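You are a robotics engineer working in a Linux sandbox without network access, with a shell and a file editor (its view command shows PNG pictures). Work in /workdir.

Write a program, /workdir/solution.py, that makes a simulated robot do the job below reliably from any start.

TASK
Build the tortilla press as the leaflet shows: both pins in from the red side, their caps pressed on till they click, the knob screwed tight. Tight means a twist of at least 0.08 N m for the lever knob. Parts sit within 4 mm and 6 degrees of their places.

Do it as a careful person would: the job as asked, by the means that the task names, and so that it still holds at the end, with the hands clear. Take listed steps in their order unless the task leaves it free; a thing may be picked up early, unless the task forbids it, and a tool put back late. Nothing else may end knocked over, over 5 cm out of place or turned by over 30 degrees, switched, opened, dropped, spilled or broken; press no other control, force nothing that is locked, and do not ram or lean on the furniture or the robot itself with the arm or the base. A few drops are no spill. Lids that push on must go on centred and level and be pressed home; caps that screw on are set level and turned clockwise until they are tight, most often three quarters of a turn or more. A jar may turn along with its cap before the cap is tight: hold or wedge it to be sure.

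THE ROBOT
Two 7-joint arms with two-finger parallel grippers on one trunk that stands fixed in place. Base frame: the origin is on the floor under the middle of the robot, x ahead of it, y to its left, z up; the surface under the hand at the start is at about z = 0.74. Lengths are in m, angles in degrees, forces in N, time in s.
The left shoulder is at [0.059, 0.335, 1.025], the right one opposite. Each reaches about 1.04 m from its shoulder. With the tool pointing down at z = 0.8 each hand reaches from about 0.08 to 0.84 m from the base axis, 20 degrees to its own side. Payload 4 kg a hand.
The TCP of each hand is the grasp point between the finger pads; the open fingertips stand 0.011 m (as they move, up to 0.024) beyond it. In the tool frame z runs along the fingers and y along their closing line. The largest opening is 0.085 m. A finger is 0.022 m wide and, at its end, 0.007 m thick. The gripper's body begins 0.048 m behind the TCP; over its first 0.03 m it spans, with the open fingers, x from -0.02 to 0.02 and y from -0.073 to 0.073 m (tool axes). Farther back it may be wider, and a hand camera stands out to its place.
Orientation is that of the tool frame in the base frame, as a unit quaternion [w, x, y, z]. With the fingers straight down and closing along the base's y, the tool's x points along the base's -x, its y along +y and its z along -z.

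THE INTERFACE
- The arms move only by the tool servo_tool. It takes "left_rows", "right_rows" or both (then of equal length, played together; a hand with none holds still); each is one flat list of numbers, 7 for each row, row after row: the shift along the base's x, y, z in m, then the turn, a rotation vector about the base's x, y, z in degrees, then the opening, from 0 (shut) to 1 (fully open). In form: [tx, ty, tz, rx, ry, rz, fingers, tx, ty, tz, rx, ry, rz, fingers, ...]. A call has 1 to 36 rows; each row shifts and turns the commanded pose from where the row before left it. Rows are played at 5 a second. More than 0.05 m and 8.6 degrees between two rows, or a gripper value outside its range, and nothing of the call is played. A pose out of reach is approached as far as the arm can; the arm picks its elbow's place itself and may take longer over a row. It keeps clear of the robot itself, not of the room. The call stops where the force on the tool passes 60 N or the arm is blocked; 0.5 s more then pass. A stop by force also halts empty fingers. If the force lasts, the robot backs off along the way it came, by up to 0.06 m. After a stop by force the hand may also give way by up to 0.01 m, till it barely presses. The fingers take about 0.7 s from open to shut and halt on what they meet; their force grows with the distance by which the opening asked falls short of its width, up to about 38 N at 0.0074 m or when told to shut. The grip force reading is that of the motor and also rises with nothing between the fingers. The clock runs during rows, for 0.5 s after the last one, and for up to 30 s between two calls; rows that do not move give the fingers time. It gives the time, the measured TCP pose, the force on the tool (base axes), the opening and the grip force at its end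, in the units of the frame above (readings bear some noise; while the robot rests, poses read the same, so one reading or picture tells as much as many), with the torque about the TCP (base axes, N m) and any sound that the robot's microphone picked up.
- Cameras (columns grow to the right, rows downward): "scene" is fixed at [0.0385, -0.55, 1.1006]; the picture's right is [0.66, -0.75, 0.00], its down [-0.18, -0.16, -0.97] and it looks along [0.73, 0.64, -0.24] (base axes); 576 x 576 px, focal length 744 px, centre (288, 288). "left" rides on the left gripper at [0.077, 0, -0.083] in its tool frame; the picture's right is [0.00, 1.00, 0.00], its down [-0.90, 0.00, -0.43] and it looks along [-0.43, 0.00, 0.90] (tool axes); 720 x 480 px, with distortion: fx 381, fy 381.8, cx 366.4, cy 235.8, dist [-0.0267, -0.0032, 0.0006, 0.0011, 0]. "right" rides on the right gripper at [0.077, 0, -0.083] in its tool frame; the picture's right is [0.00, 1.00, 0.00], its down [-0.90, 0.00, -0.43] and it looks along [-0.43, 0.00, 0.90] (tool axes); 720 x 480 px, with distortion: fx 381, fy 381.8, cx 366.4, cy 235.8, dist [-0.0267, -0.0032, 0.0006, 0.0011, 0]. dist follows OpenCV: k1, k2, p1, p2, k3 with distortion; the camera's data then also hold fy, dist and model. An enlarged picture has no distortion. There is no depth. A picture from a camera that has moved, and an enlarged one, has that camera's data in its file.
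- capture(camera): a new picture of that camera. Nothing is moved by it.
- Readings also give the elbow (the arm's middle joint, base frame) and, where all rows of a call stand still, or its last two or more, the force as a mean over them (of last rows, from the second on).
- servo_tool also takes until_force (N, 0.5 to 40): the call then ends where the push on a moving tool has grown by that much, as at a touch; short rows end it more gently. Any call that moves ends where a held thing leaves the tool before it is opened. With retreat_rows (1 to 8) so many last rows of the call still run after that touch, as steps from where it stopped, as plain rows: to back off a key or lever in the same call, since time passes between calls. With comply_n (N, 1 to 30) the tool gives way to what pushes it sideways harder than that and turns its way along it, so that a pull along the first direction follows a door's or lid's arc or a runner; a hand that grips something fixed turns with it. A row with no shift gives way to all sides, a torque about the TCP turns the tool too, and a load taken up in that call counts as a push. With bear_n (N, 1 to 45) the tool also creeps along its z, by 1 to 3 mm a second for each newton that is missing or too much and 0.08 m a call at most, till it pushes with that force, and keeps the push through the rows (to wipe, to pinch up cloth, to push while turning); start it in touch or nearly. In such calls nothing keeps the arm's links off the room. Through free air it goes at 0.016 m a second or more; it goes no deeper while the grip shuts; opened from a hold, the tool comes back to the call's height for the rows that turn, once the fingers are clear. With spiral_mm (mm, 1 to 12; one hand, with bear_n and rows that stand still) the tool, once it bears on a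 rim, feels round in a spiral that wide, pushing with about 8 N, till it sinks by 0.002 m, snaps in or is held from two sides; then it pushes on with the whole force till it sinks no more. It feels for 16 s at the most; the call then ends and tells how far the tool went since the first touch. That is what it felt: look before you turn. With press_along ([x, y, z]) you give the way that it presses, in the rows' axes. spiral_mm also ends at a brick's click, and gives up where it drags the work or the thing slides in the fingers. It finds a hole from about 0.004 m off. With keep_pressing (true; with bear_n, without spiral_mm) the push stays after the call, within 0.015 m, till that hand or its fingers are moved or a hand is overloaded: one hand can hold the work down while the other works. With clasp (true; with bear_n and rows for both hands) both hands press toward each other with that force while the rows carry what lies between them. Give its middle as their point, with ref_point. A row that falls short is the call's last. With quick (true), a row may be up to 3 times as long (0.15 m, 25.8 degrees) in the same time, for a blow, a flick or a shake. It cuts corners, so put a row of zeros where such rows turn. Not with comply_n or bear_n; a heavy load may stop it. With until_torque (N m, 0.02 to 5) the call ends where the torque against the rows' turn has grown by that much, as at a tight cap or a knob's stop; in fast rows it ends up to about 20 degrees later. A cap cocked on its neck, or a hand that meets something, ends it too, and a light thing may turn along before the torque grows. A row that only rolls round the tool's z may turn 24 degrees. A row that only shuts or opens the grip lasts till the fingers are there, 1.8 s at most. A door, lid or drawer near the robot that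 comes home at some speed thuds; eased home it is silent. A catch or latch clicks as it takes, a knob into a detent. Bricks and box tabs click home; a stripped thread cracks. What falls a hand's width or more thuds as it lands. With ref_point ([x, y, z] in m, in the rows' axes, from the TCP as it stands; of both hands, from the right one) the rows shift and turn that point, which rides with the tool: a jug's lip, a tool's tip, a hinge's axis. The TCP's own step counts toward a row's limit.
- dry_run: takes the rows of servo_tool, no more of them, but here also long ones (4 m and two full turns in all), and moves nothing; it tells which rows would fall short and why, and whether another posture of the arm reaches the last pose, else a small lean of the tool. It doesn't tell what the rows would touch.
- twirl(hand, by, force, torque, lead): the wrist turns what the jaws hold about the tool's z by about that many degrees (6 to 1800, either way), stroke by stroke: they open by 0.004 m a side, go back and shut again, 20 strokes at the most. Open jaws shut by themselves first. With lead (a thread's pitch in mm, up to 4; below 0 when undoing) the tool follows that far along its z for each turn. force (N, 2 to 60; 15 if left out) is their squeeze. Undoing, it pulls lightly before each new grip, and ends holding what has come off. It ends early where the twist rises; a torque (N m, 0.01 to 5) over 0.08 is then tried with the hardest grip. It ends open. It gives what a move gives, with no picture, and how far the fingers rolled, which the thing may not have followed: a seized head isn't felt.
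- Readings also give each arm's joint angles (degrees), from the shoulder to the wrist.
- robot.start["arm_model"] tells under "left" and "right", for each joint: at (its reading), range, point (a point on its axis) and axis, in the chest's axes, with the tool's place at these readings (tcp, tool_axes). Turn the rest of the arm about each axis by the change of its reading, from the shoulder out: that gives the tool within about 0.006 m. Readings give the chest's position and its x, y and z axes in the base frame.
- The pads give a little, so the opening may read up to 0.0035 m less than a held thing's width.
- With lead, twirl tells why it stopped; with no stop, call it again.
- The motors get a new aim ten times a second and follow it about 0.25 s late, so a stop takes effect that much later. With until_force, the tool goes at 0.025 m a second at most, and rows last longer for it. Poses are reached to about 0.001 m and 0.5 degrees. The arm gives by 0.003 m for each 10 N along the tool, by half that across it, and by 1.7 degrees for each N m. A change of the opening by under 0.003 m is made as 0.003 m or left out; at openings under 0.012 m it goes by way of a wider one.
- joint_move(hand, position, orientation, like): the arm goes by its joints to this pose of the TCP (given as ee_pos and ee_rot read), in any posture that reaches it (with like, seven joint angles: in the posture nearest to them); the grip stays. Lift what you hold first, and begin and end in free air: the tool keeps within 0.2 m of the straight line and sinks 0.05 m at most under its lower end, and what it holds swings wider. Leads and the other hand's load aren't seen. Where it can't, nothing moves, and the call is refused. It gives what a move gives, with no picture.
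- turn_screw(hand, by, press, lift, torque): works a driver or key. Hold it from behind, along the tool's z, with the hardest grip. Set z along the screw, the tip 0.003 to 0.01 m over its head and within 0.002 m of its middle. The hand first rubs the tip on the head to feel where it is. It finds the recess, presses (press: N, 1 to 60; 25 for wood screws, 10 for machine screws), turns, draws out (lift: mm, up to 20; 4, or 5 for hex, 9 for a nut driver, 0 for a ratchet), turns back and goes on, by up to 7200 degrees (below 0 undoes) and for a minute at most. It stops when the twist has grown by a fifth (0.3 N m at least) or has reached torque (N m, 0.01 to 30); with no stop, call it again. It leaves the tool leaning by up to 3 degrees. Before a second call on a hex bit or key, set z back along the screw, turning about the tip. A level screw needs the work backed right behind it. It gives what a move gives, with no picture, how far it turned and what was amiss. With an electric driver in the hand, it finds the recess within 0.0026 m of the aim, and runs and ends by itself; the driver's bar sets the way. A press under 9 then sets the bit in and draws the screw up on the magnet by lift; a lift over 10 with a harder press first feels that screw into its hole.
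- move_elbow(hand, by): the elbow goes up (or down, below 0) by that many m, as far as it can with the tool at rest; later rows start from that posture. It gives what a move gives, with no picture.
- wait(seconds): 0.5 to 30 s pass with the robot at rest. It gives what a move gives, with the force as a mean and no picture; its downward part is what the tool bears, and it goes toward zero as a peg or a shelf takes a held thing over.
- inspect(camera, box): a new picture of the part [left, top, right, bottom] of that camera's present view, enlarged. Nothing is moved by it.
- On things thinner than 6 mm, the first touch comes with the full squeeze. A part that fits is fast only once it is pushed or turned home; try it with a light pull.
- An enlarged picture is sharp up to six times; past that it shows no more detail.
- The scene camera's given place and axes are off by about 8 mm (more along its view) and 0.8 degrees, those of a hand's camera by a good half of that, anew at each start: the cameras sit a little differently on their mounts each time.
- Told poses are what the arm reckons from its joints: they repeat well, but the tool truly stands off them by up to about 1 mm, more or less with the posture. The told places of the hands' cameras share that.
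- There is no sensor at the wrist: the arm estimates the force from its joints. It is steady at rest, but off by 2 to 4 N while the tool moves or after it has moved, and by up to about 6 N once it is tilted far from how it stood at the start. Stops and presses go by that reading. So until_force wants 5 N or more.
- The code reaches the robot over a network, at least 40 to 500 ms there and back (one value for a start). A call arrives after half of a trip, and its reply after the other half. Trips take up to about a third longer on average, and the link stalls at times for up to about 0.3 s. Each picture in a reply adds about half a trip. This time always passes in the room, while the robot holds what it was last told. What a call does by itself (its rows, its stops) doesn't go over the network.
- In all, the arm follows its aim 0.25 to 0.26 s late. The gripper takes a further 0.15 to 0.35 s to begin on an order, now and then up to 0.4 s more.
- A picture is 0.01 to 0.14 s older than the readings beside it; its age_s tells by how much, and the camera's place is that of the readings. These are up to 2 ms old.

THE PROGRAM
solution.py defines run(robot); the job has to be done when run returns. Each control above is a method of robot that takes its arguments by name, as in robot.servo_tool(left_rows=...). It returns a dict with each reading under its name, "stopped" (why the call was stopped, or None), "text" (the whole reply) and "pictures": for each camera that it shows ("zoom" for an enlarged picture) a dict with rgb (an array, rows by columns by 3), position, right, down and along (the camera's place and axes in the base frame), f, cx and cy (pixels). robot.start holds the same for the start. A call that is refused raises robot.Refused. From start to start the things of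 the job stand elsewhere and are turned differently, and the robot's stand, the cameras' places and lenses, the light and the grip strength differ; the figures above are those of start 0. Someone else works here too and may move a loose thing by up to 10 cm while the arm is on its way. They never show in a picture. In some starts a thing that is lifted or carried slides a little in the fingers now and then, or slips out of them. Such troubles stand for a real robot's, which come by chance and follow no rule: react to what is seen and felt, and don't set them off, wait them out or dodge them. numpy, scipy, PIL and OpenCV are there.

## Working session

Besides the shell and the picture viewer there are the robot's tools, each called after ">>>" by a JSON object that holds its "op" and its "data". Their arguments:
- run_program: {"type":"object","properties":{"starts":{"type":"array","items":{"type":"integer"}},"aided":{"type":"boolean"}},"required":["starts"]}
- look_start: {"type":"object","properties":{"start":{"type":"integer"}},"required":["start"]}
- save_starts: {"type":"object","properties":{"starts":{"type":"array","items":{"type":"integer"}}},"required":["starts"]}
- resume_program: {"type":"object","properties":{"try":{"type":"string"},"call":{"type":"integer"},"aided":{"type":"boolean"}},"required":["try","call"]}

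Start 0 reads:
clock: 0.0
left_ee_pos: [0.4851, 0.2448, 1.0707]
left_ee_rot: [0.0, 0.0, 1.0, 0.0]
left_contact_force: [0.0, 0.0, 0.0]
left_ft_torque: [0.0, 0.0, 0.0]
left_grip_width: 0.0851
left_grip_force: 0.2
left_joint angles: [-5.4, 18.7, -23.7, 80.9, 7.5, 81.9, 161.8]
left_elbow: [0.192, 0.348, 1.424]
right_ee_pos: [0.4786, -0.2572, 1.0435]
right_ee_rot: [0.0, 0.0, 1.0, 0.0]
right_contact_force: [0.0, 0.0, 0.0]
right_ft_torque: [0.0, 0.0, 0.0]
right_grip_width: 0.0851
right_grip_force: 0.0
right_joint angles: [-33.3, 32.6, -72.0, 85.9, 31.0, 83.9, 140.8]
right_elbow: [0.2401, -0.4602, 1.3831]
chest position: [0.0001, -0.0, 1.0248]
chest axes: [[1.0, 0.0, 0.0], [0.0, 1.0, 0.0], [0.0, 0.0, 1.0]]
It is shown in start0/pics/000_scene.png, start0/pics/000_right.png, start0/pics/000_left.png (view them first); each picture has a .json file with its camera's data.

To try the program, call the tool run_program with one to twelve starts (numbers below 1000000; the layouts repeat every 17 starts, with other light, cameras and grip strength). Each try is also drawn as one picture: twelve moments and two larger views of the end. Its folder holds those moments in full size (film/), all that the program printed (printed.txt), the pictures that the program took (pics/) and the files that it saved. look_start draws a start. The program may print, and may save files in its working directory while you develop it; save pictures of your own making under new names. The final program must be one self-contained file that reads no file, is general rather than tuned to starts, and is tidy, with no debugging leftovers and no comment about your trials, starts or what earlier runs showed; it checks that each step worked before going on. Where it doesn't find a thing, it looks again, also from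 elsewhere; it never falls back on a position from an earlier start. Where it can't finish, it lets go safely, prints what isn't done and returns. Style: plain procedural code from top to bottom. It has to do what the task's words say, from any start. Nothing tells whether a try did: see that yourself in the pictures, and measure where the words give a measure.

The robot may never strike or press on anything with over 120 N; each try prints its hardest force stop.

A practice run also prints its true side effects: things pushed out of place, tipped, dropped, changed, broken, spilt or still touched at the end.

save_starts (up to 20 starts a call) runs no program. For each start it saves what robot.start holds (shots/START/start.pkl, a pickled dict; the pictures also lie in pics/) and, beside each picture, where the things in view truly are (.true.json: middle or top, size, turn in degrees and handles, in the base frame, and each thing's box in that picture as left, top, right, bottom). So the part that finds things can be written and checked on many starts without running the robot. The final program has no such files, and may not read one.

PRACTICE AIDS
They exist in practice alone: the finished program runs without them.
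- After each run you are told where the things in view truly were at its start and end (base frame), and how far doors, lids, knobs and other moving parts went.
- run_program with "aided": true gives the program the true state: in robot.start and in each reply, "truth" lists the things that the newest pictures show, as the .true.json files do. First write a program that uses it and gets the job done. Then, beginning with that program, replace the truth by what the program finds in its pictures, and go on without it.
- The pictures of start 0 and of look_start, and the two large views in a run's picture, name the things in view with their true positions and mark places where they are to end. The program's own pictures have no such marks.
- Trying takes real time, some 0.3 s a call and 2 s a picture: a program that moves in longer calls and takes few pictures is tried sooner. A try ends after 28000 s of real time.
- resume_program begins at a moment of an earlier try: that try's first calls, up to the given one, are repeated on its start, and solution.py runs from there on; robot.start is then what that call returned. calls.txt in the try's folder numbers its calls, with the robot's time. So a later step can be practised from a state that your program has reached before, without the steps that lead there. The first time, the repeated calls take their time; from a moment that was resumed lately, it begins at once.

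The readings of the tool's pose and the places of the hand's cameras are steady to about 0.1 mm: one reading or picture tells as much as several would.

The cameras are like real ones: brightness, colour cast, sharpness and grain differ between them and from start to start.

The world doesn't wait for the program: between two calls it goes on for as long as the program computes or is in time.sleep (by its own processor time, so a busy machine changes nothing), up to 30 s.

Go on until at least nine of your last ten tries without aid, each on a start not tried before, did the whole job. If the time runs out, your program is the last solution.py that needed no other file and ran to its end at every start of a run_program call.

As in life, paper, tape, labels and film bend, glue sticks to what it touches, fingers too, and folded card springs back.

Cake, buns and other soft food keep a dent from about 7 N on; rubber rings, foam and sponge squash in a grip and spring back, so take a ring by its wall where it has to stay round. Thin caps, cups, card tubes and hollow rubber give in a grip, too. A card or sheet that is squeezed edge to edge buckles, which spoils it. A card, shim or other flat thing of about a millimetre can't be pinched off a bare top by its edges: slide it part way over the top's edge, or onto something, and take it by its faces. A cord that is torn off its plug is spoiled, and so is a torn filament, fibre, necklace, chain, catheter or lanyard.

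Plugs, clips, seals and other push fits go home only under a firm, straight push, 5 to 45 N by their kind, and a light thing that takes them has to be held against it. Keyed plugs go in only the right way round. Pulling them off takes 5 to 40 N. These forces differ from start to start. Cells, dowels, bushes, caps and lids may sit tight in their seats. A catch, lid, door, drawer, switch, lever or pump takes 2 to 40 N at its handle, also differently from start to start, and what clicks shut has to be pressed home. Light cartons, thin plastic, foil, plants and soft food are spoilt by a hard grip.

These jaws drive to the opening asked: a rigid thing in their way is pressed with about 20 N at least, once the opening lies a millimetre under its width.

```bash
cd /workdir; ls -laR . | head -50; cat start0/pics/*.json
```

```text
.:
total 16
drwxr-xr-x  4 agent agent 4096 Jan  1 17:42 .
drwxr-xr-x 22 root  root  4096 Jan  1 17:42 ..
drwxr-xr-x  2 agent agent 4096 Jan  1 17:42 pics
drwxr-xr-x  3 agent agent 4096 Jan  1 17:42 start0

./pics:
total 8
drwxr-xr-x 2 agent agent 4096 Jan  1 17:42 .
drwxr-xr-x 4 agent agent 4096 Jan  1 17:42 ..

./start0:
total 12
drwxr-xr-x 3 agent agent 4096 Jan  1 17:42 .
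drwxr-xr-x 4 agent agent 4096 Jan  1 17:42 ..
drwxr-xr-x 2 agent agent 4096 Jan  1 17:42 pics

./start0/pics:
total 1456
drwxr-xr-x 2 agent agent   4096 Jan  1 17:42 .
drwxr-xr-x 3 agent agent   4096 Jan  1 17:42 ..
-rw-r--r-- 1 agent agent    272 Jan  1  1970 000_left.json
-rw-r--r-- 1 agent agent 428663 Jan  1  1970 000_left.png
-rw-r--r-- 1 agent agent    275 Jan  1  1970 000_right.json
-rw-r--r-- 1 agent agent 506821 Jan  1  1970 000_right.png
-rw-r--r-- 1 agent agent    196 Jan  1  1970 000_scene.json
-rw-r--r-- 1 agent agent 531608 Jan  1  1970 000_scene.png
{"position": [0.4078, 0.2447, 1.1527], "right": [0.0007, 1.0, 0.001], "down": [0.9028, -0.0011, 0.4299], "along": [0.4299, 0.0007, -0.9028], "f": 381.0, "cx": 366.4, "cy": 235.8, "fy": 381.8, "dist": [-0.0267, -0.0032, 0.0006, 0.0011, 0], "model": "radial", "age_s": 0.05}{"position": [0.4011, -0.2572, 1.1264], "right": [0.0008, 1.0, 0.0009], "down": [0.9022, -0.0012, 0.4312], "along": [0.4312, 0.0005, -0.9022], "f": 381.0, "cx": 366.4, "cy": 235.8, "fy": 381.8, "dist": [-0.0267, -0.0032, 0.0006, 0.0011, 0], "model": "radial", "age_s": 0.046}{"position": [0.0385, -0.55, 1.1006], "right": [0.663, -0.7486, 0.0], "down": [-0.1808, -0.1602, -0.9704], "along": [0.7264, 0.6434, -0.2415], "f": 744.0, "cx": 288.0, "cy": 288.0, "age_s": 0.036}
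```

View /workdir/start0/pics/000_scene.png

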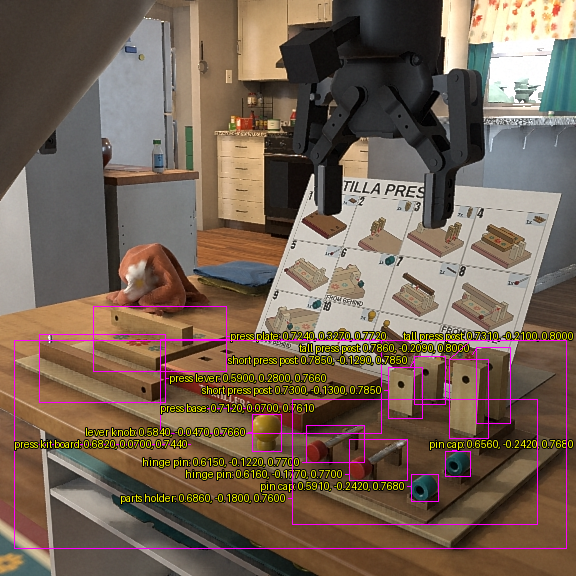

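View /workdir/start0/pics/000_right.png

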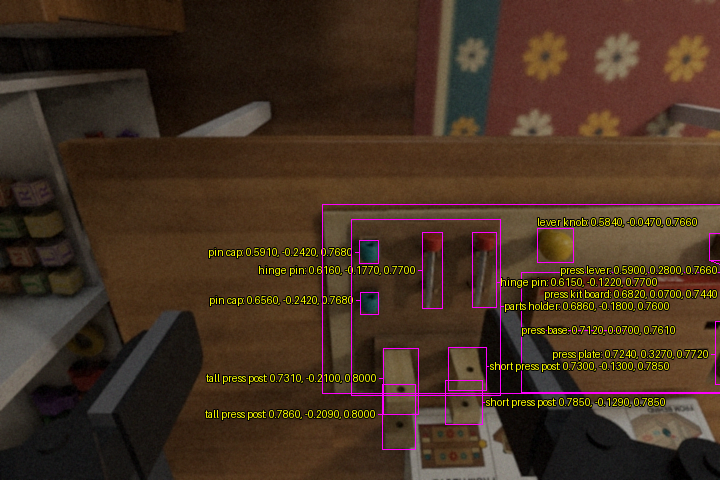

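View /workdir/start0/pics/000_left.png

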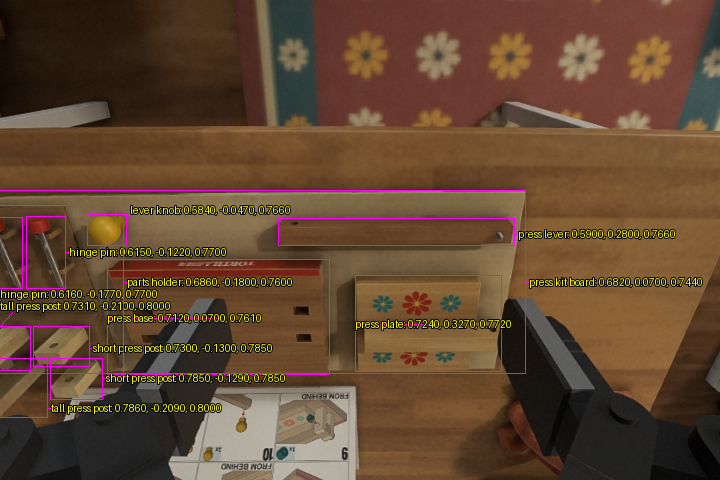

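>>> {"op": "save_starts", "data": {"starts": [0,1,2,3,4,5,6,7,8,9,10,11,12,13,14,15,16]}}

```text
shots/0: start.pkl, pics/000_scene.true.json, pics/000_right.true.json, pics/000_left.true.json
shots/1: start.pkl, pics/000_scene.true.json, pics/000_right.true.json, pics/000_left.true.json
shots/2: start.pkl, pics/000_scene.true.json, pics/000_right.true.json, pics/000_left.true.json
shots/3: start.pkl, pics/000_scene.true.json, pics/000_right.true.json, pics/000_left.true.json
shots/4: start.pkl, pics/000_scene.true.json, pics/000_right.true.json, pics/000_left.true.json
shots/5: start.pkl, pics/000_scene.true.json, pics/000_right.true.json, pics/000_left.true.json
shots/6: start.pkl, pics/000_scene.true.json, pics/000_right.true.json, pics/000_left.true.json
shots/7: start.pkl, pics/000_scene.true.json, pics/000_right.true.json, pics/000_left.true.json
shots/8: start.pkl, pics/000_scene.true.json, pics/000_right.true.json, pics/000_left.true.json
shots/9: start.pkl, pics/000_scene.true.json, pics/000_right.true.json, pics/000_left.true.json
shots/10: start.pkl, pics/000_scene.true.json, pics/000_right.true.json, pics/000_left.true.json
shots/11: start.pkl, pics/000_scene.true.json, pics/000_right.true.json, pics/000_left.true.json
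shots/12: start.pkl, pics/000_scene.true.json, pics/000_right.true.json, pics/000_left.true.json
shots/13: start.pkl, pics/000_scene.true.json, pics/000_right.true.json, pics/000_left.true.json
shots/14: start.pkl, pics/000_scene.true.json, pics/000_right.true.json, pics/000_left.true.json
shots/15: start.pkl, pics/000_scene.true.json, pics/000_right.true.json, pics/000_left.true.json
shots/16: start.pkl, pics/000_scene.true.json, pics/000_right.true.json, pics/000_left.true.json
```

>>> {"op": "look_start", "data": {"start": 1}}

```text
clock: 0.0
left_ee_pos: [0.4271, 0.1706, 1.0955]
left_ee_rot: [0.0, 0.0, 1.0, 0.0]
left_contact_force: [0.0, 0.0, 0.0]
left_ft_torque: [0.0, 0.0, 0.0]
left_grip_width: 0.0853
left_grip_force: 0.0
left_joint angles: [-0.2, 14.4, -31.1, 82.9, 7.5, 84.8, 149.2]
left_elbow: [0.162, 0.3369, 1.4328]
right_ee_pos: [0.4948, -0.2255, 1.0283]
right_ee_rot: [0.001, 0.001, 1.0, 0.0]
right_contact_force: [0.0, 0.0, 0.0]
right_ft_torque: [0.0, 0.0, 0.0]
right_grip_width: 0.0853
right_grip_force: 0.2
right_joint angles: [-24.8, 33.4, -65.0, 83.9, 30.3, 81.7, 139.1]
right_elbow: [0.2621, -0.433, 1.3791]
chest position: [0.0002, 0.0002, 1.0249]
chest axes: [[1.0, 0.0, 0.0], [0.0, 1.0, 0.0], [0.0, 0.0, 1.0]]
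pictures: runs/002_start1/pics/000_scene.png, runs/002_start1/pics/000_right.png, runs/002_start1/pics/000_left.png
```

```bash
cd /workdir; cat shots/0/pics/000_scene.true.json; echo; python3 -c "
import pickle
d=pickle.load(open('shots/0/start.pkl','rb'))
for k,v in d.items():
    if k!='pictures': print(k,':',v)
for k,v in d['pictures'].items(): print(k,{a:(b if a!='rgb' else b.shape) for a,b in v.items()})
"; nproc; free -g; python3 -c "import cv2,scipy,numpy;print(cv2.__version__,scipy.__version__,numpy.__version__)"; pip list 2>/dev/null
```

```text
{"time_s": 0.0, "things": [{"name": "press base", "centre": [0.712, 0.07, 0.761], "size": [0.25, 0.16, 0.026], "yaw": -89.0, "tilt": 0, "foot_top_z": [0.748, 0.774], "box": [160, 339, 381, 433]}, {"name": "short press post", "centre": [0.785, -0.129, 0.785], "size": [0.032, 0.018, 0.063], "yaw": -89.0, "tilt": 0, "foot_top_z": [0.754, 0.817], "box": [414, 356, 445, 404]}, {"name": "short press post", "centre": [0.73, -0.13, 0.785], "size": [0.032, 0.018, 0.063], "yaw": -89.0, "tilt": 0, "foot_top_z": [0.754, 0.817], "box": [388, 367, 422, 418]}, {"name": "tall press post", "centre": [0.786, -0.209, 0.8], "size": [0.032, 0.018, 0.092], "yaw": -89.0, "tilt": 0, "foot_top_z": [0.754, 0.846], "box": [476, 347, 510, 423]}, {"name": "tall press post", "centre": [0.731, -0.21, 0.8], "size": [0.032, 0.018, 0.092], "yaw": -89.0, "tilt": 0, "foot_top_z": [0.754, 0.846], "box": [449, 359, 488, 438]}, {"name": "press plate", "centre": [0.724, 0.327, 0.772], "size": [0.183, 0.14, 0.048], "yaw": -89.0, "tilt": 0, "foot_top_z": [0.748, 0.796], "box": [93, 306, 226, 371]}, {"name": "press lever", "centre": [0.59, 0.28, 0.766], "size": [0.261, 0.022, 0.036], "yaw": -89.0, "tilt": 0, "foot_top_z": [0.748, 0.784], "box": [39, 334, 165,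 402]}, {"name": "hinge pin", "centre": [0.615, -0.122, 0.77], "size": [0.02, 0.02, 0.089], "yaw": -89.0, "tilt": 90, "foot_top_z": [0.758, 0.782], "box": [306, 425, 364, 462]}, {"name": "hinge pin", "centre": [0.616, -0.177, 0.77], "size": [0.02, 0.02, 0.089], "yaw": -89.0, "tilt": 90, "foot_top_z": [0.758, 0.782], "box": [349, 439, 407, 480]}, {"name": "pin cap", "centre": [0.656, -0.242, 0.768], "size": [0.02, 0.02, 0.018], "yaw": -89.0, "tilt": 90, "foot_top_z": [0.757, 0.779], "box": [445, 451, 470, 476]}, {"name": "pin cap", "centre": [0.591, -0.242, 0.768], "size": [0.02, 0.02, 0.018], "yaw": -89.0, "tilt": 90, "foot_top_z": [0.757, 0.779], "box": [411, 474, 438, 501]}, {"name": "lever knob", "centre": [0.584, -0.047, 0.766], "size": [0.032, 0.032, 0.036], "yaw": -89.0, "tilt": 0, "foot_top_z": [0.748, 0.784], "box": [252, 414, 281, 451]}, {"name": "parts holder", "centre": [0.686, -0.18, 0.76], "size": [0.16, 0.244, 0.024], "yaw": -89.0, "tilt": 0, "foot_top_z": [0.748, 0.772], "box": [292, 399, 537, 524]}, {"name": "press kit board", "centre": [0.682, 0.07, 0.744], "size": [0.72, 0.265, 0.008], "yaw": -89.0, "tilt": 0, "foot_top_z": [0.74, 0.748], "box": [14, 340, 566, 548]}]}
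stopped : None
text : clock: 0.0
left_ee_pos: [0.4851, 0.2448, 1.0707]
left_ee_rot: [0.0, 0.0, 1.0, 0.0]
left_contact_force: [0.0, 0.0, 0.0]
left_ft_torque: [0.0, 0.0, 0.0]
left_grip_width: 0.0851
left_grip_force: 0.2
left_joint angles: [-5.4, 18.7, -23.7, 80.9, 7.5, 81.9, 161.8]
left_elbow: [0.192, 0.348, 1.424]
right_ee_pos: [0.4786, -0.2572, 1.0435]
right_ee_rot: [0.0, 0.0, 1.0, 0.0]
right_contact_force: [0.0, 0.0, 0.0]
right_ft_torque: [0.0, 0.0, 0.0]
right_grip_width: 0.0851
right_grip_force: 0.0
right_joint angles: [-33.3, 32.6, -72.0, 85.9, 31.0, 83.9, 140.8]
right_elbow: [0.2401, -0.4602, 1.3831]
chest position: [0.0001, -0.0, 1.0248]
chest axes: [[1.0, 0.0, 0.0], [0.0, 1.0, 0.0], [0.0, 0.0, 1.0]]
clock : 0.0
left_ee_pos : [0.4851, 0.2448, 1.0707]
left_ee_rot : [0.0, 0.0, 1.0, 0.0]
left_contact_force : [0.0, 0.0, 0.0]
left_ft_torque : [0.0, 0.0, 0.0]
left_grip_width : 0.0851
left_grip_force : 0.2
left_joint angles : [-5.4, 18.7, -23.7, 80.9, 7.5, 81.9, 161.8]
left_elbow : [0.192, 0.348, 1.424]
right_ee_pos : [0.4786, -0.2572, 1.0435]
right_ee_rot : [0.0, 0.0, 1.0, 0.0]
right_contact_force : [0.0, 0.0, 0.0]
right_ft_torque : [0.0, 0.0, 0.0]
right_grip_width : 0.0851
right_grip_force : 0.0
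right_joint angles : [-33.3, 32.6, -72.0, 85.9, 31.0, 83.9, 140.8]
right_elbow : [0.2401, -0.4602, 1.3831]
chest position : [0.0001, -0.0, 1.0248]
chest axes : [[1.0, 0.0, 0.0], [0.0, 1.0, 0.0], [0.0, 0.0, 1.0]]
arm_model : {'left': {'at': [-5.39, 18.75, -23.66, 80.95, 7.51, 81.91, 161.76], 'range': [[-175.0, 175.0], [-126.0, 126.0], [-175.0, 175.0], [2.0, 145.0], [-175.0, 175.0], [-117.0, 117.0], [-175.0, 175.0]], 'point': [[0.06, 0.33, -0.1284], [0.0595, 0.3354, 0.0], [0.1262, 0.3481, 0.1992], [0.1917, 0.3484, 0.3993], [0.3858, 0.2779, 0.3705], [0.4854, 0.245, 0.3555], [0.4852, 0.2449, 0.1881]], 'axis': [[0.0, 0.0, -1.0], [-0.094, 0.9956, 0.0], [0.32, 0.0302, 0.9469], [0.2922, 0.9476, -0.129], [0.9404, -0.3092, -0.1418], [0.3124, 0.9499, 0.0004], [-0.0008, 0.0007, -1.0]], 'slides': [False, False, False, False, False, False, False], 'tcp': [0.4851, 0.245, 0.046], 'tool_axes': [[-1.0, -0.0007, 0.0008], [-0.0007, 1.0, 0.0006], [-0.0008, 0.0007, -1.0]]}, 'right': {'at': [-33.28, 32.56, -71.99, 85.86, 30.98, 83.92, 140.81], 'range': [[-175.0, 175.0], [-126.0, 126.0], [-175.0, 175.0], [2.0, 145.0], [-175.0, 175.0], [-117.0, 117.0], [-175.0, 175.0]], 'point': [[0.06, -0.33, -0.1284], [0.0571, -0.3345, 0.0], [0.1482, -0.4019, 0.1773], [0.2397, -0.4596, 0.3579], [0.397, -0.3241, 0.3392], [0.4785, -0.2573, 0.3281], [0.4785, -0.2571, 0.1606]], 'axis': [[0.0, 0.0, 1.0], [0.5487, 0.836, 0.0], [-0.4499, 0.2953, -0.8429], [-0.5004, 0.6984, 0.5118], [-0.7703, -0.629, 0.1052], [-0.6325, 0.7746, -0.0002], [-0.0006, -0.0003, 1.0]], 'slides': [False, False, False, False, False, False, False], 'tcp': [0.4786, -0.2571, 0.0186], 'tool_axes': [[-1.0, -0.0007, -0.0006], [-0.0007, 1.0, 0.0003], [0.0006, 0.0003, -1.0]]}}
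scene {'position': array([ 0.0385, -0.55  ,  1.1006]), 'right': array([ 0.663 , -0.7486,  0.    ]), 'down': array([-0.1808, -0.1602, -0.9704]), 'along': array([ 0.7264,  0.6434, -0.2415]), 'f': 744.0, 'cx': 288.0, 'cy': 288.0, 'age_s': 0.036, 'rgb': (576, 576, 3)}
right {'position': array([ 0.4011, -0.2572,  1.1264]), 'right': array([8.e-04, 1.e+00, 9.e-04]), 'down': array([ 0.9022, -0.0012,  0.4312]), 'along': array([ 4.312e-01,  5.000e-04, -9.022e-01]), 'f': 381.0, 'cx': 366.4, 'cy': 235.8, 'fy': 381.8, 'dist': array([-0.0267, -0.0032,  0.0006,  0.0011,  0.    ]), 'model': 'radial', 'age_s': 0.046, 'rgb': (480, 720, 3)}
left {'position': array([0.4078, 0.2447, 1.1527]), 'right': array([7.e-04, 1.e+00, 1.e-03]), 'down': array([ 0.9028, -0.0011,  0.4299]), 'along': array([ 4.299e-01,  7.000e-04, -9.028e-01]), 'f': 381.0, 'cx': 366.4, 'cy': 235.8, 'fy': 381.8, 'dist': array([-0.0267, -0.0032,  0.0006,  0.0011,  0.    ]), 'model': 'radial', 'age_s': 0.05, 'rgb': (480, 720, 3)}
2
               total        used        free      shared  buff/cache   available
Mem:               3           0           3           0           0           3
Swap:              0           0           0
4.12.0 1.16.1 2.3.5
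```

```bash
cd /workdir; python3 -c "
from PIL import Image
ims=[Image.open(f'shots/{i}/pics/000_scene.png').resize((400,400)) for i in range(17)]
W=Image.new('RGB',(2000,1600))
for i,im in enumerate(ims): W.paste(im,((i%5)*400,(i//5)*400))
W.save('pics/scenes.png')
"
```

```text
(no output)
```

View /workdir/pics/scenes.png

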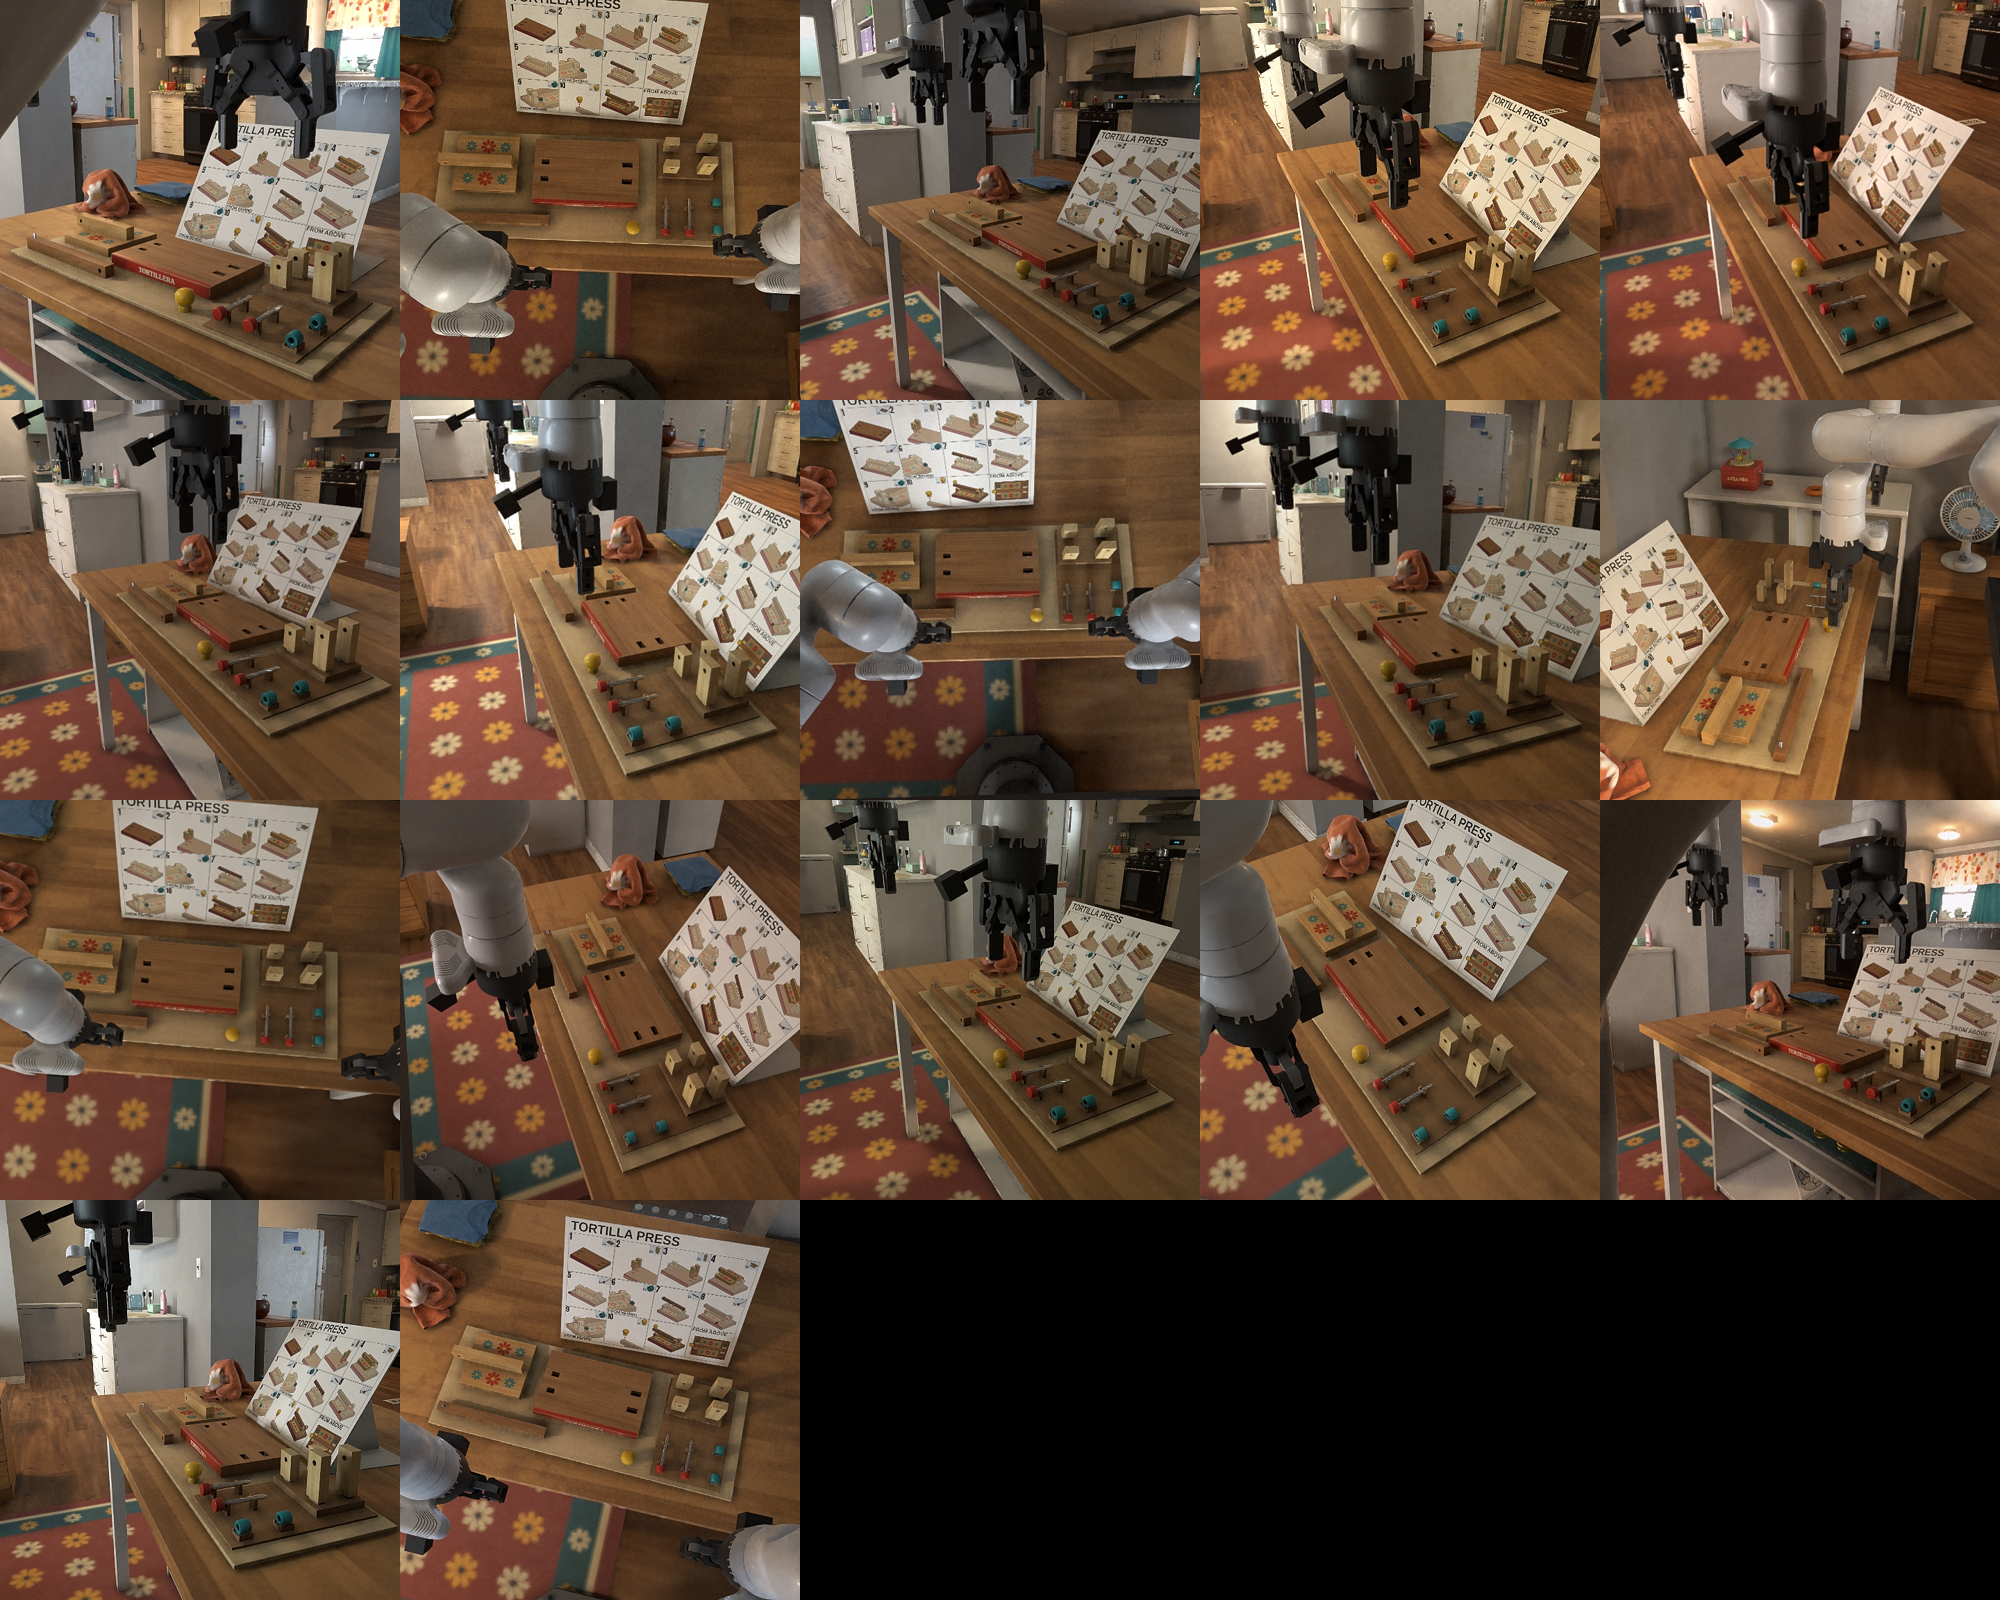

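```bash
cd /workdir; cat > tab.py <<'E'
import json,numpy as np,pickle
for s in range(17):
    T={}
    th=[]
    for c in ['scene','left','right']:
        for t in json.load(open(f'shots/{s}/pics/000_{c}.true.json'))['things']:
            k=(t['name'],tuple(t['centre']))
            T[k]=t
    b=[t for t in T.values() if t['name']=='press base'][0]
    a=np.radians(b['yaw']+90); R=np.array([[np.cos(a),np.sin(a)],[-np.sin(a),np.cos(a)]])
    d=pickle.load(open(f'shots/{s}/start.pkl','rb'))
    print(s,'base',b['centre'],b['yaw'],'L',d['left_ee_pos'],'R',d['right_ee_pos'],d['chest position'])
    out=[]
    for k in sorted(T):
        t=T[k]
        p=R@(np.array(t['centre'][:2])-b['centre'][:2])*1000
        out.append(f"{t['name'][-8:]}({p[0]:.0f},{p[1]:.0f},{t['centre'][2]*1000:.0f},{t['yaw']-b['yaw']:.0f})")
    print('    ',' '.join(out))
E
python3 tab.py
cat > solution.py <<'E'
import numpy as np
def run(robot):
    from PIL import Image
    r=robot.capture(camera='scene')
    print(r['text'])
    for i,b in enumerate([[160,0,460,200],[160,0,260,100],[240,0,340,100],[310,0,410,100],[370,10,470,110],[160,50,260,150],[230,50,330,150],[300,55,400,155],[360,60,460,160],[160,90,260,190],[230,100,330,200],[290,100,390,200],[350,100,450,200]]):
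        r=robot.inspect(camera='scene',box=b)
        print(r['text'])
        print({k:(v if k!='rgb' else v.shape) for k,v in r['pictures']['zoom'].items()})
E
```

```text
0 base [0.712, 0.07, 0.761] -89.0 L [0.4851, 0.2448, 1.0707] R [0.4786, -0.2572, 1.0435] [0.0001, -0.0, 1.0248]
     inge pin(-100,-190,770,0) inge pin(-100,-245,770,0) ver knob(-130,-115,766,0) s holder(-30,-250,760,0) pin cap(-126,-310,768,0) pin cap(-61,-311,768,0) ess base(0,0,761,0) it board(-30,1,744,0) ss lever(-118,212,766,0) ss plate(16,257,772,0) ess post(15,-200,785,0) ess post(70,-200,785,0) ess post(14,-280,800,0) ess post(69,-280,800,0)
1 base [0.71, 0.07, 0.761] -90.0 L [0.4271, 0.1706, 1.0955] R [0.4948, -0.2255, 1.0283] [0.0002, 0.0002, 1.0249]
     inge pin(-100,-246,770,0) inge pin(-100,-191,770,0) ver knob(-130,-115,766,0) s holder(-30,-250,760,0) pin cap(-126,-311,768,0) pin cap(-61,-311,768,0) ess base(0,0,761,0) it board(-30,0,744,0) ss lever(-120,212,766,0) ss plate(15,256,772,0) ess post(15,-200,785,0) ess post(70,-200,785,0) ess post(15,-280,800,0) ess post(70,-280,800,0)
2 base [0.71, 0.07, 0.761] -90.0 L [0.5041, 0.2022, 1.0544] R [0.4157, -0.1965, 1.0919] [-0.0002, -0.0001, 1.0249]
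     inge pin(-100,-246,770,0) inge pin(-100,-191,770,0) ver knob(-130,-115,766,0) s holder(-30,-250,760,0) pin cap(-126,-311,768,0) pin cap(-61,-311,768,0) ess base(0,0,761,0) it board(-30,0,744,0) ss lever(-120,212,766,0) ss plate(15,256,772,0) ess post(15,-200,785,0) ess post(70,-200,785,0) ess post(15,-280,800,0) ess post(70,-280,800,0)
3 base [0.708, 0.062, 0.761] -90.0 L [0.5003, 0.2119, 1.0288] R [0.4793, -0.2559, 1.0679] [-0.0, 0.0, 1.0249]
     inge pin(-99,-246,770,0) inge pin(-99,-191,770,0) ver knob(-130,-116,766,0) s holder(-29,-250,760,0) pin cap(-125,-311,768,0) pin cap(-60,-311,768,0) ess base(0,0,761,0) it board(-30,0,744,0) ss lever(-120,211,766,0) ss plate(15,256,772,0) ess post(16,-200,785,0) ess post(71,-200,785,0) ess post(16,-280,800,0) ess post(71,-280,800,0)
4 base [0.71, 0.07, 0.761] -90.0 L [0.4125, 0.2029, 1.0903] R [0.4935, -0.2297, 1.015] [-0.0, 0.0001, 1.025]
     inge pin(-100,-246,770,0) inge pin(-100,-191,770,0) ver knob(-130,-115,766,0) s holder(-30,-250,760,0) pin cap(-126,-311,768,0) pin cap(-61,-311,768,0) ess base(0,0,761,0) it board(-30,0,744,0) ss lever(-120,212,766,0) ss plate(15,256,772,0) ess post(15,-200,785,0) ess post(70,-200,785,0) ess post(15,-280,800,0) ess post(70,-280,800,0)
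5 base [0.712, 0.034, 0.761] -90.0 L [0.4171, 0.1931, 1.0887] R [0.4972, -0.2205, 1.0298] [-0.0001, 0.0001, 1.0247]
     inge pin(-99,-246,770,0) inge pin(-99,-191,770,0) ver knob(-130,-115,766,0) s holder(-30,-250,760,0) pin cap(-126,-311,768,0) pin cap(-61,-311,768,0) ess base(0,0,761,0) it board(-30,0,744,0) ss lever(-120,212,766,0) ss plate(15,257,772,0) ess post(15,-200,785,0) ess post(70,-200,785,0) ess post(15,-280,800,0) ess post(70,-280,800,0)
6 base [0.71, 0.07, 0.761] -90.0 L [0.481, 0.253, 1.0782] R [0.5153, -0.1723, 1.0183] [-0.0, -0.0, 1.0249]
     inge pin(-100,-246,770,0) inge pin(-100,-191,770,0) ver knob(-130,-115,766,0) s holder(-30,-250,760,0) pin cap(-126,-311,768,0) pin cap(-61,-311,768,0) ess base(0,0,761,0) it board(-30,0,744,0) ss lever(-120,212,766,0) ss plate(15,256,772,0) ess post(15,-200,785,0) ess post(70,-200,785,0) ess post(15,-280,800,0) ess post(70,-280,800,0)
7 base [0.71, 0.07, 0.761] -90.0 L [0.5057, 0.1991, 1.0192] R [0.5114, -0.1831, 0.9938] [0.0, -0.0, 1.0247]
     inge pin(-100,-246,770,0) inge pin(-100,-191,770,0) ver knob(-130,-115,766,0) s holder(-30,-250,760,0) pin cap(-126,-311,768,0) pin cap(-61,-311,768,0) ess base(0,0,761,0) it board(-30,0,744,0) ss lever(-120,212,766,0) ss plate(15,256,772,0) ess post(15,-200,785,0) ess post(70,-200,785,0) ess post(15,-280,800,0) ess post(70,-280,800,0)
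8 base [0.711, 0.047, 0.761] -90.0 L [0.4403, 0.1328, 1.0607] R [0.5031, -0.2055, 1.0236] [-0.0, -0.0, 1.0247]
     inge pin(-99,-246,770,0) inge pin(-99,-191,770,0) ver knob(-130,-115,766,0) s holder(-29,-250,760,0) pin cap(-125,-311,768,0) pin cap(-60,-311,768,0) ess base(0,0,761,0) it board(-30,0,744,0) ss lever(-120,212,766,0) ss plate(15,257,772,0) ess post(15,-200,785,0) ess post(70,-200,785,0) ess post(16,-280,800,0) ess post(71,-280,800,0)
9 base [0.71, 0.07, 0.761] -90.0 L [0.5135, 0.2647, 1.0026] R [0.496, -0.2221, 1.052] [0.0001, 0.0001, 1.0247]
     inge pin(-100,-246,770,0) inge pin(-100,-191,770,0) ver knob(-130,-115,766,0) s holder(-30,-250,760,0) pin cap(-126,-311,768,0) pin cap(-61,-311,768,0) ess base(0,0,761,0) it board(-30,0,744,0) ss lever(-120,212,766,0) ss plate(15,256,772,0) ess post(15,-200,785,0) ess post(70,-200,785,0) ess post(15,-280,800,0) ess post(70,-280,800,0)
10 base [0.713, 0.054, 0.761] -91.0 L [0.5019, 0.2083, 1.0142] R [0.4724, -0.2682, 1.0773] [-0.0001, 0.0, 1.025]
     inge pin(-98,-247,770,0) inge pin(-98,-192,770,0) ver knob(-129,-116,766,0) s holder(-28,-251,760,0) pin cap(-124,-312,768,0) pin cap(-59,-311,768,0) ess base(0,0,761,0) it board(-30,-1,744,0) ss lever(-122,211,766,0) ss plate(13,256,772,0) ess post(16,-200,785,0) ess post(71,-200,785,0) ess post(17,-280,800,0) ess post(72,-280,800,0)
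11 base [0.71, 0.07, 0.761] -90.0 L [0.4186, 0.1902, 1.0912] R [0.4338, -0.1523, 1.0695] [-0.0002, -0.0002, 1.0248]
     inge pin(-100,-246,770,0) inge pin(-100,-191,770,0) ver knob(-130,-115,766,0) s holder(-30,-250,760,0) pin cap(-126,-311,768,0) pin cap(-61,-311,768,0) ess base(0,0,761,0) ss lever(-120,212,766,0) ss plate(15,256,772,0) ess post(15,-200,785,0) ess post(70,-200,785,0) ess post(15,-280,800,0) ess post(70,-280,800,0)
12 base [0.71, 0.07, 0.761] -90.0 L [0.4248, 0.1752, 1.0947] R [0.4917, -0.2318, 1.0408] [-0.0001, -0.0, 1.0248]
     inge pin(-100,-246,770,0) inge pin(-100,-191,770,0) ver knob(-130,-115,766,0) s holder(-30,-250,760,0) pin cap(-126,-311,768,0) pin cap(-61,-311,768,0) ess base(0,0,761,0) it board(-30,0,744,0) ss lever(-120,212,766,0) ss plate(15,256,772,0) ess post(15,-200,785,0) ess post(70,-200,785,0) ess post(15,-280,800,0) ess post(70,-280,800,0)
13 base [0.71, 0.07, 0.761] -90.0 L [0.4203, 0.1851, 1.084] R [0.4078, -0.2128, 1.1006] [-0.0001, 0.0001, 1.0248]
     inge pin(-100,-246,770,0) inge pin(-100,-191,770,0) ver knob(-130,-115,766,0) pin cap(-126,-311,768,0) pin cap(-61,-311,768,0) ess base(0,0,761,0) it board(-30,0,744,0) ss lever(-120,212,766,0) ss plate(15,256,772,0) ess post(15,-200,785,0) ess post(70,-200,785,0) ess post(15,-280,800,0) ess post(70,-280,800,0)
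14 base [0.71, 0.07, 0.761] -90.0 L [0.4889, 0.2377, 1.0703] R [0.4977, -0.2163, 1.0239] [0.0, -0.0, 1.0248]
     inge pin(-100,-246,770,0) inge pin(-100,-191,770,0) ver knob(-130,-115,766,0) s holder(-30,-250,760,0) pin cap(-126,-311,768,0) pin cap(-61,-311,768,0) ess base(0,0,761,0) it board(-30,0,744,0) ss lever(-120,212,766,0) ss plate(15,256,772,0) ess post(15,-200,785,0) ess post(70,-200,785,0) ess post(15,-280,800,0) ess post(70,-280,800,0)
15 base [0.71, 0.07, 0.761] -90.0 L [0.4841, 0.2474, 1.0084] R [0.4325, -0.1558, 1.0578] [0.0001, -0.0001, 1.0248]
     inge pin(-100,-246,770,0) inge pin(-100,-191,770,0) ver knob(-130,-115,766,0) s holder(-30,-250,760,0) pin cap(-126,-311,768,0) pin cap(-61,-311,768,0) ess base(0,0,761,0) it board(-30,0,744,0) ss lever(-120,212,766,0) ss plate(15,256,772,0) ess post(15,-200,785,0) ess post(70,-200,785,0) ess post(15,-280,800,0) ess post(70,-280,800,0)
16 base [0.719, 0.059, 0.761] -92.0 L [0.4215, 0.1836, 1.0801] R [0.4072, -0.2119, 1.0833] [0.0001, -0.0, 1.0248]
     inge pin(-98,-247,770,0) inge pin(-99,-192,770,0) ver knob(-130,-116,766,0) s holder(-29,-250,760,0) pin cap(-125,-312,768,0) pin cap(-60,-311,768,0) ess base(0,0,761,0) it board(-30,-0,744,0) ss lever(-121,211,766,0) ss plate(13,257,772,0) ess post(16,-200,785,0) ess post(71,-200,785,0) ess post(16,-280,800,0) ess post(71,-280,800,0)
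```

>>> {"op": "run_program", "data": {"starts": [1], "aided": true}}

```text
start 1: the program ran to its end; ended at 10 s after 14 calls; force stops 0; side effects: none; picture: runs/003_start1/film.png
truly, at the start (base frame, m): press base middle [0.71, 0.07, 0.761], turned -90.0 degrees; short press post middle [0.78, -0.13, 0.785], turned -90.0 degrees; short press post middle [0.725, -0.13, 0.785], turned -90.0 degrees; tall press post middle [0.78, -0.21, 0.8], turned -90.0 degrees; tall press post middle [0.725, -0.21, 0.8], turned -90.0 degrees; press plate middle [0.725, 0.326, 0.772], turned -90.0 degrees; press lever middle [0.59, 0.282, 0.766], turned -90.0 degrees; hinge pin middle [0.61, -0.121, 0.77], turned -90.0 degrees; hinge pin middle [0.61, -0.176, 0.77], turned -90.0 degrees; pin cap middle [0.649, -0.241, 0.768], turned -90.0 degrees; pin cap middle [0.584, -0.241, 0.768], turned -90.0 degrees; lever knob middle [0.58, -0.045, 0.766], turned -90.0 degrees; parts holder middle [0.68, -0.18, 0.76], turned -90.0 degrees; press kit board middle [0.68, 0.07, 0.744], turned -90.0 degrees
truly, at the end (base frame, m): press base middle [0.71, 0.07, 0.761], turned -90.0 degrees; short press post middle [0.78, -0.13, 0.785], turned -90.0 degrees; short press post middle [0.725, -0.13, 0.785], turned -90.0 degrees; tall press post middle [0.78, -0.21, 0.8], turned -90.0 degrees; tall press post middle [0.725, -0.21, 0.8], turned -90.0 degrees; press plate middle [0.725, 0.326, 0.772], turned -90.0 degrees; press lever middle [0.59, 0.282, 0.766], turned -90.0 degrees; hinge pin middle [0.61, -0.121, 0.77], turned -90.0 degrees; hinge pin middle [0.61, -0.176, 0.77], turned -90.0 degrees; pin cap middle [0.649, -0.241, 0.768], turned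 -90.0 degrees; pin cap middle [0.584, -0.241, 0.768], turned -90.0 degrees; lever knob middle [0.58, -0.045, 0.766], turned -90.0 degrees; parts holder middle [0.68, -0.18, 0.76], turned -90.0 degrees; press kit board middle [0.68, 0.07, 0.744], turned -90.0 degrees
 'cx': -472.3, 'cy': 1601.3, 'age_s': 0.122, 'rgb': (576, 576, 3)}
5.76 times; it has an f, cx and cy of its own
{'position': array([0.3835, 0.0262, 1.7563]), 'right': array([ 0.0493, -0.9988,  0.    ]), 'down': array([-0.9654, -0.0477, -0.2565]), 'along': array([ 0.2562,  0.0127, -0.9665]), 'f': 3620.2, 'cx': 737.3, 'cy': 1370.9, 'age_s': 0.08, 'rgb': (576, 576, 3)}
5.76 times; it has an f, cx and cy of its own
{'position': array([0.3835, 0.0262, 1.7563]), 'right': array([ 0.0493, -0.9988,  0.    ]), 'down': array([-0.9654, -0.0477, -0.2565]), 'along': array([ 0.2562,  0.0127, -0.9665]), 'f': 3620.2, 'cx': 334.1, 'cy': 1370.9, 'age_s': 0.112, 'rgb': (576, 576, 3)}
5.76 times; it has an f, cx and cy of its own
{'position': array([0.3835, 0.0262, 1.7563]), 'right': array([ 0.0493, -0.9988,  0.    ]), 'down': array([-0.9654, -0.0477, -0.2565]), 'along': array([ 0.2562,  0.0127, -0.9665]), 'f': 3620.2, 'cx': -69.1, 'cy': 1342.1, 'age_s': 0.113, 'rgb': (576, 576, 3)}
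5.76 times; it has an f, cx and cy of its own
{'position': array([0.3835, 0.0262, 1.7563]), 'right': array([ 0.0493, -0.9988,  0.    ]), 'down': array([-0.9654, -0.0477, -0.2565]), 'along': array([ 0.2562,  0.0127, -0.9665]), 'f': 3620.2, 'cx': -414.7, 'cy': 1313.3, 'age_s': 0.102, 'rgb': (576, 576, 3)}
5.76 times; it has an f, cx and cy of its own
{'position': array([0.3835, 0.0262, 1.7563]), 'right': array([ 0.0493, -0.9988,  0.    ]), 'down': array([-0.9654, -0.0477, -0.2565]), 'along': array([ 0.2562,  0.0127, -0.9665]), 'f': 3620.2, 'cx': 737.3, 'cy': 1140.5, 'age_s': 0.096, 'rgb': (576, 576, 3)}
5.76 times; it has an f, cx and cy of its own
{'position': array([0.3835, 0.0262, 1.7563]), 'right': array([ 0.0493, -0.9988,  0.    ]), 'down': array([-0.9654, -0.0477, -0.2565]), 'along': array([ 0.2562,  0.0127, -0.9665]), 'f': 3620.2, 'cx': 334.1, 'cy': 1082.9, 'age_s': 0.068, 'rgb': (576, 576, 3)}
5.76 times; it has an f, cx and cy of its own
{'position': array([0.3835, 0.0262, 1.7563]), 'right': array([ 0.0493, -0.9988,  0.    ]), 'down': array([-0.9654, -0.0477, -0.2565]), 'along': array([ 0.2562,  0.0127, -0.9665]), 'f': 3620.2, 'cx': -11.5, 'cy': 1082.9, 'age_s': 0.093, 'rgb': (576, 576, 3)}
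5.76 times; it has an f, cx and cy of its own
{'position': array([0.3835, 0.0262, 1.7563]), 'right': array([ 0.0493, -0.9988,  0.    ]), 'down': array([-0.9654, -0.0477, -0.2565]), 'along': array([ 0.2562,  0.0127, -0.9665]), 'f': 3620.2, 'cx': -357.1, 'cy': 1082.9, 'age_s': 0.091, 'rgb': (576, 576, 3)}
```

```bash
cd /workdir; ls runs/003_start1 runs/003_start1/pics; cat runs/003_start1/calls.txt; python3 -c "
from PIL import Image
import glob
f=sorted(glob.glob('runs/003_start1/pics/*zoom*.png'))[1:]
for k in range(3):
  W=Image.new('RGB',(1152,1152))
  for i,p in enumerate(f[k*4:k*4+4]): W.paste(Image.open(p),((i%2)*576,(i//2)*576))
  W.save(f'pics/leaf{k}.png')
"
```

```text
runs/003_start1:
calls.txt
film
film.png
pics
printed.txt
solution.py

runs/003_start1/pics:
000_left.json
000_left.png
000_right.json
000_right.png
000_scene.json
000_scene.png
001_scene.json
001_scene.png
002_zoom.json
002_zoom.png
003_zoom.json
003_zoom.png
004_zoom.json
004_zoom.png
005_zoom.json
005_zoom.png
006_zoom.json
006_zoom.png
007_zoom.json
007_zoom.png
008_zoom.json
008_zoom.png
009_zoom.json
009_zoom.png
011_zoom.json
011_zoom.png
012_zoom.json
012_zoom.png
013_zoom.json
013_zoom.png
014_zoom.json
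014_zoom.png
015_zoom.json
015_zoom.png
1 0.3 s capture
2 1.0 s inspect
3 1.7 s inspect
4 2.4 s inspect
5 3.1 s inspect
6 3.7 s inspect
7 4.4 s inspect
8 5.2 s inspect
9 6.0 s inspect
10 6.8 s inspect
11 7.4 s inspect
12 8.2 s inspect
13 8.9 s inspect
14 9.6 s inspect
```

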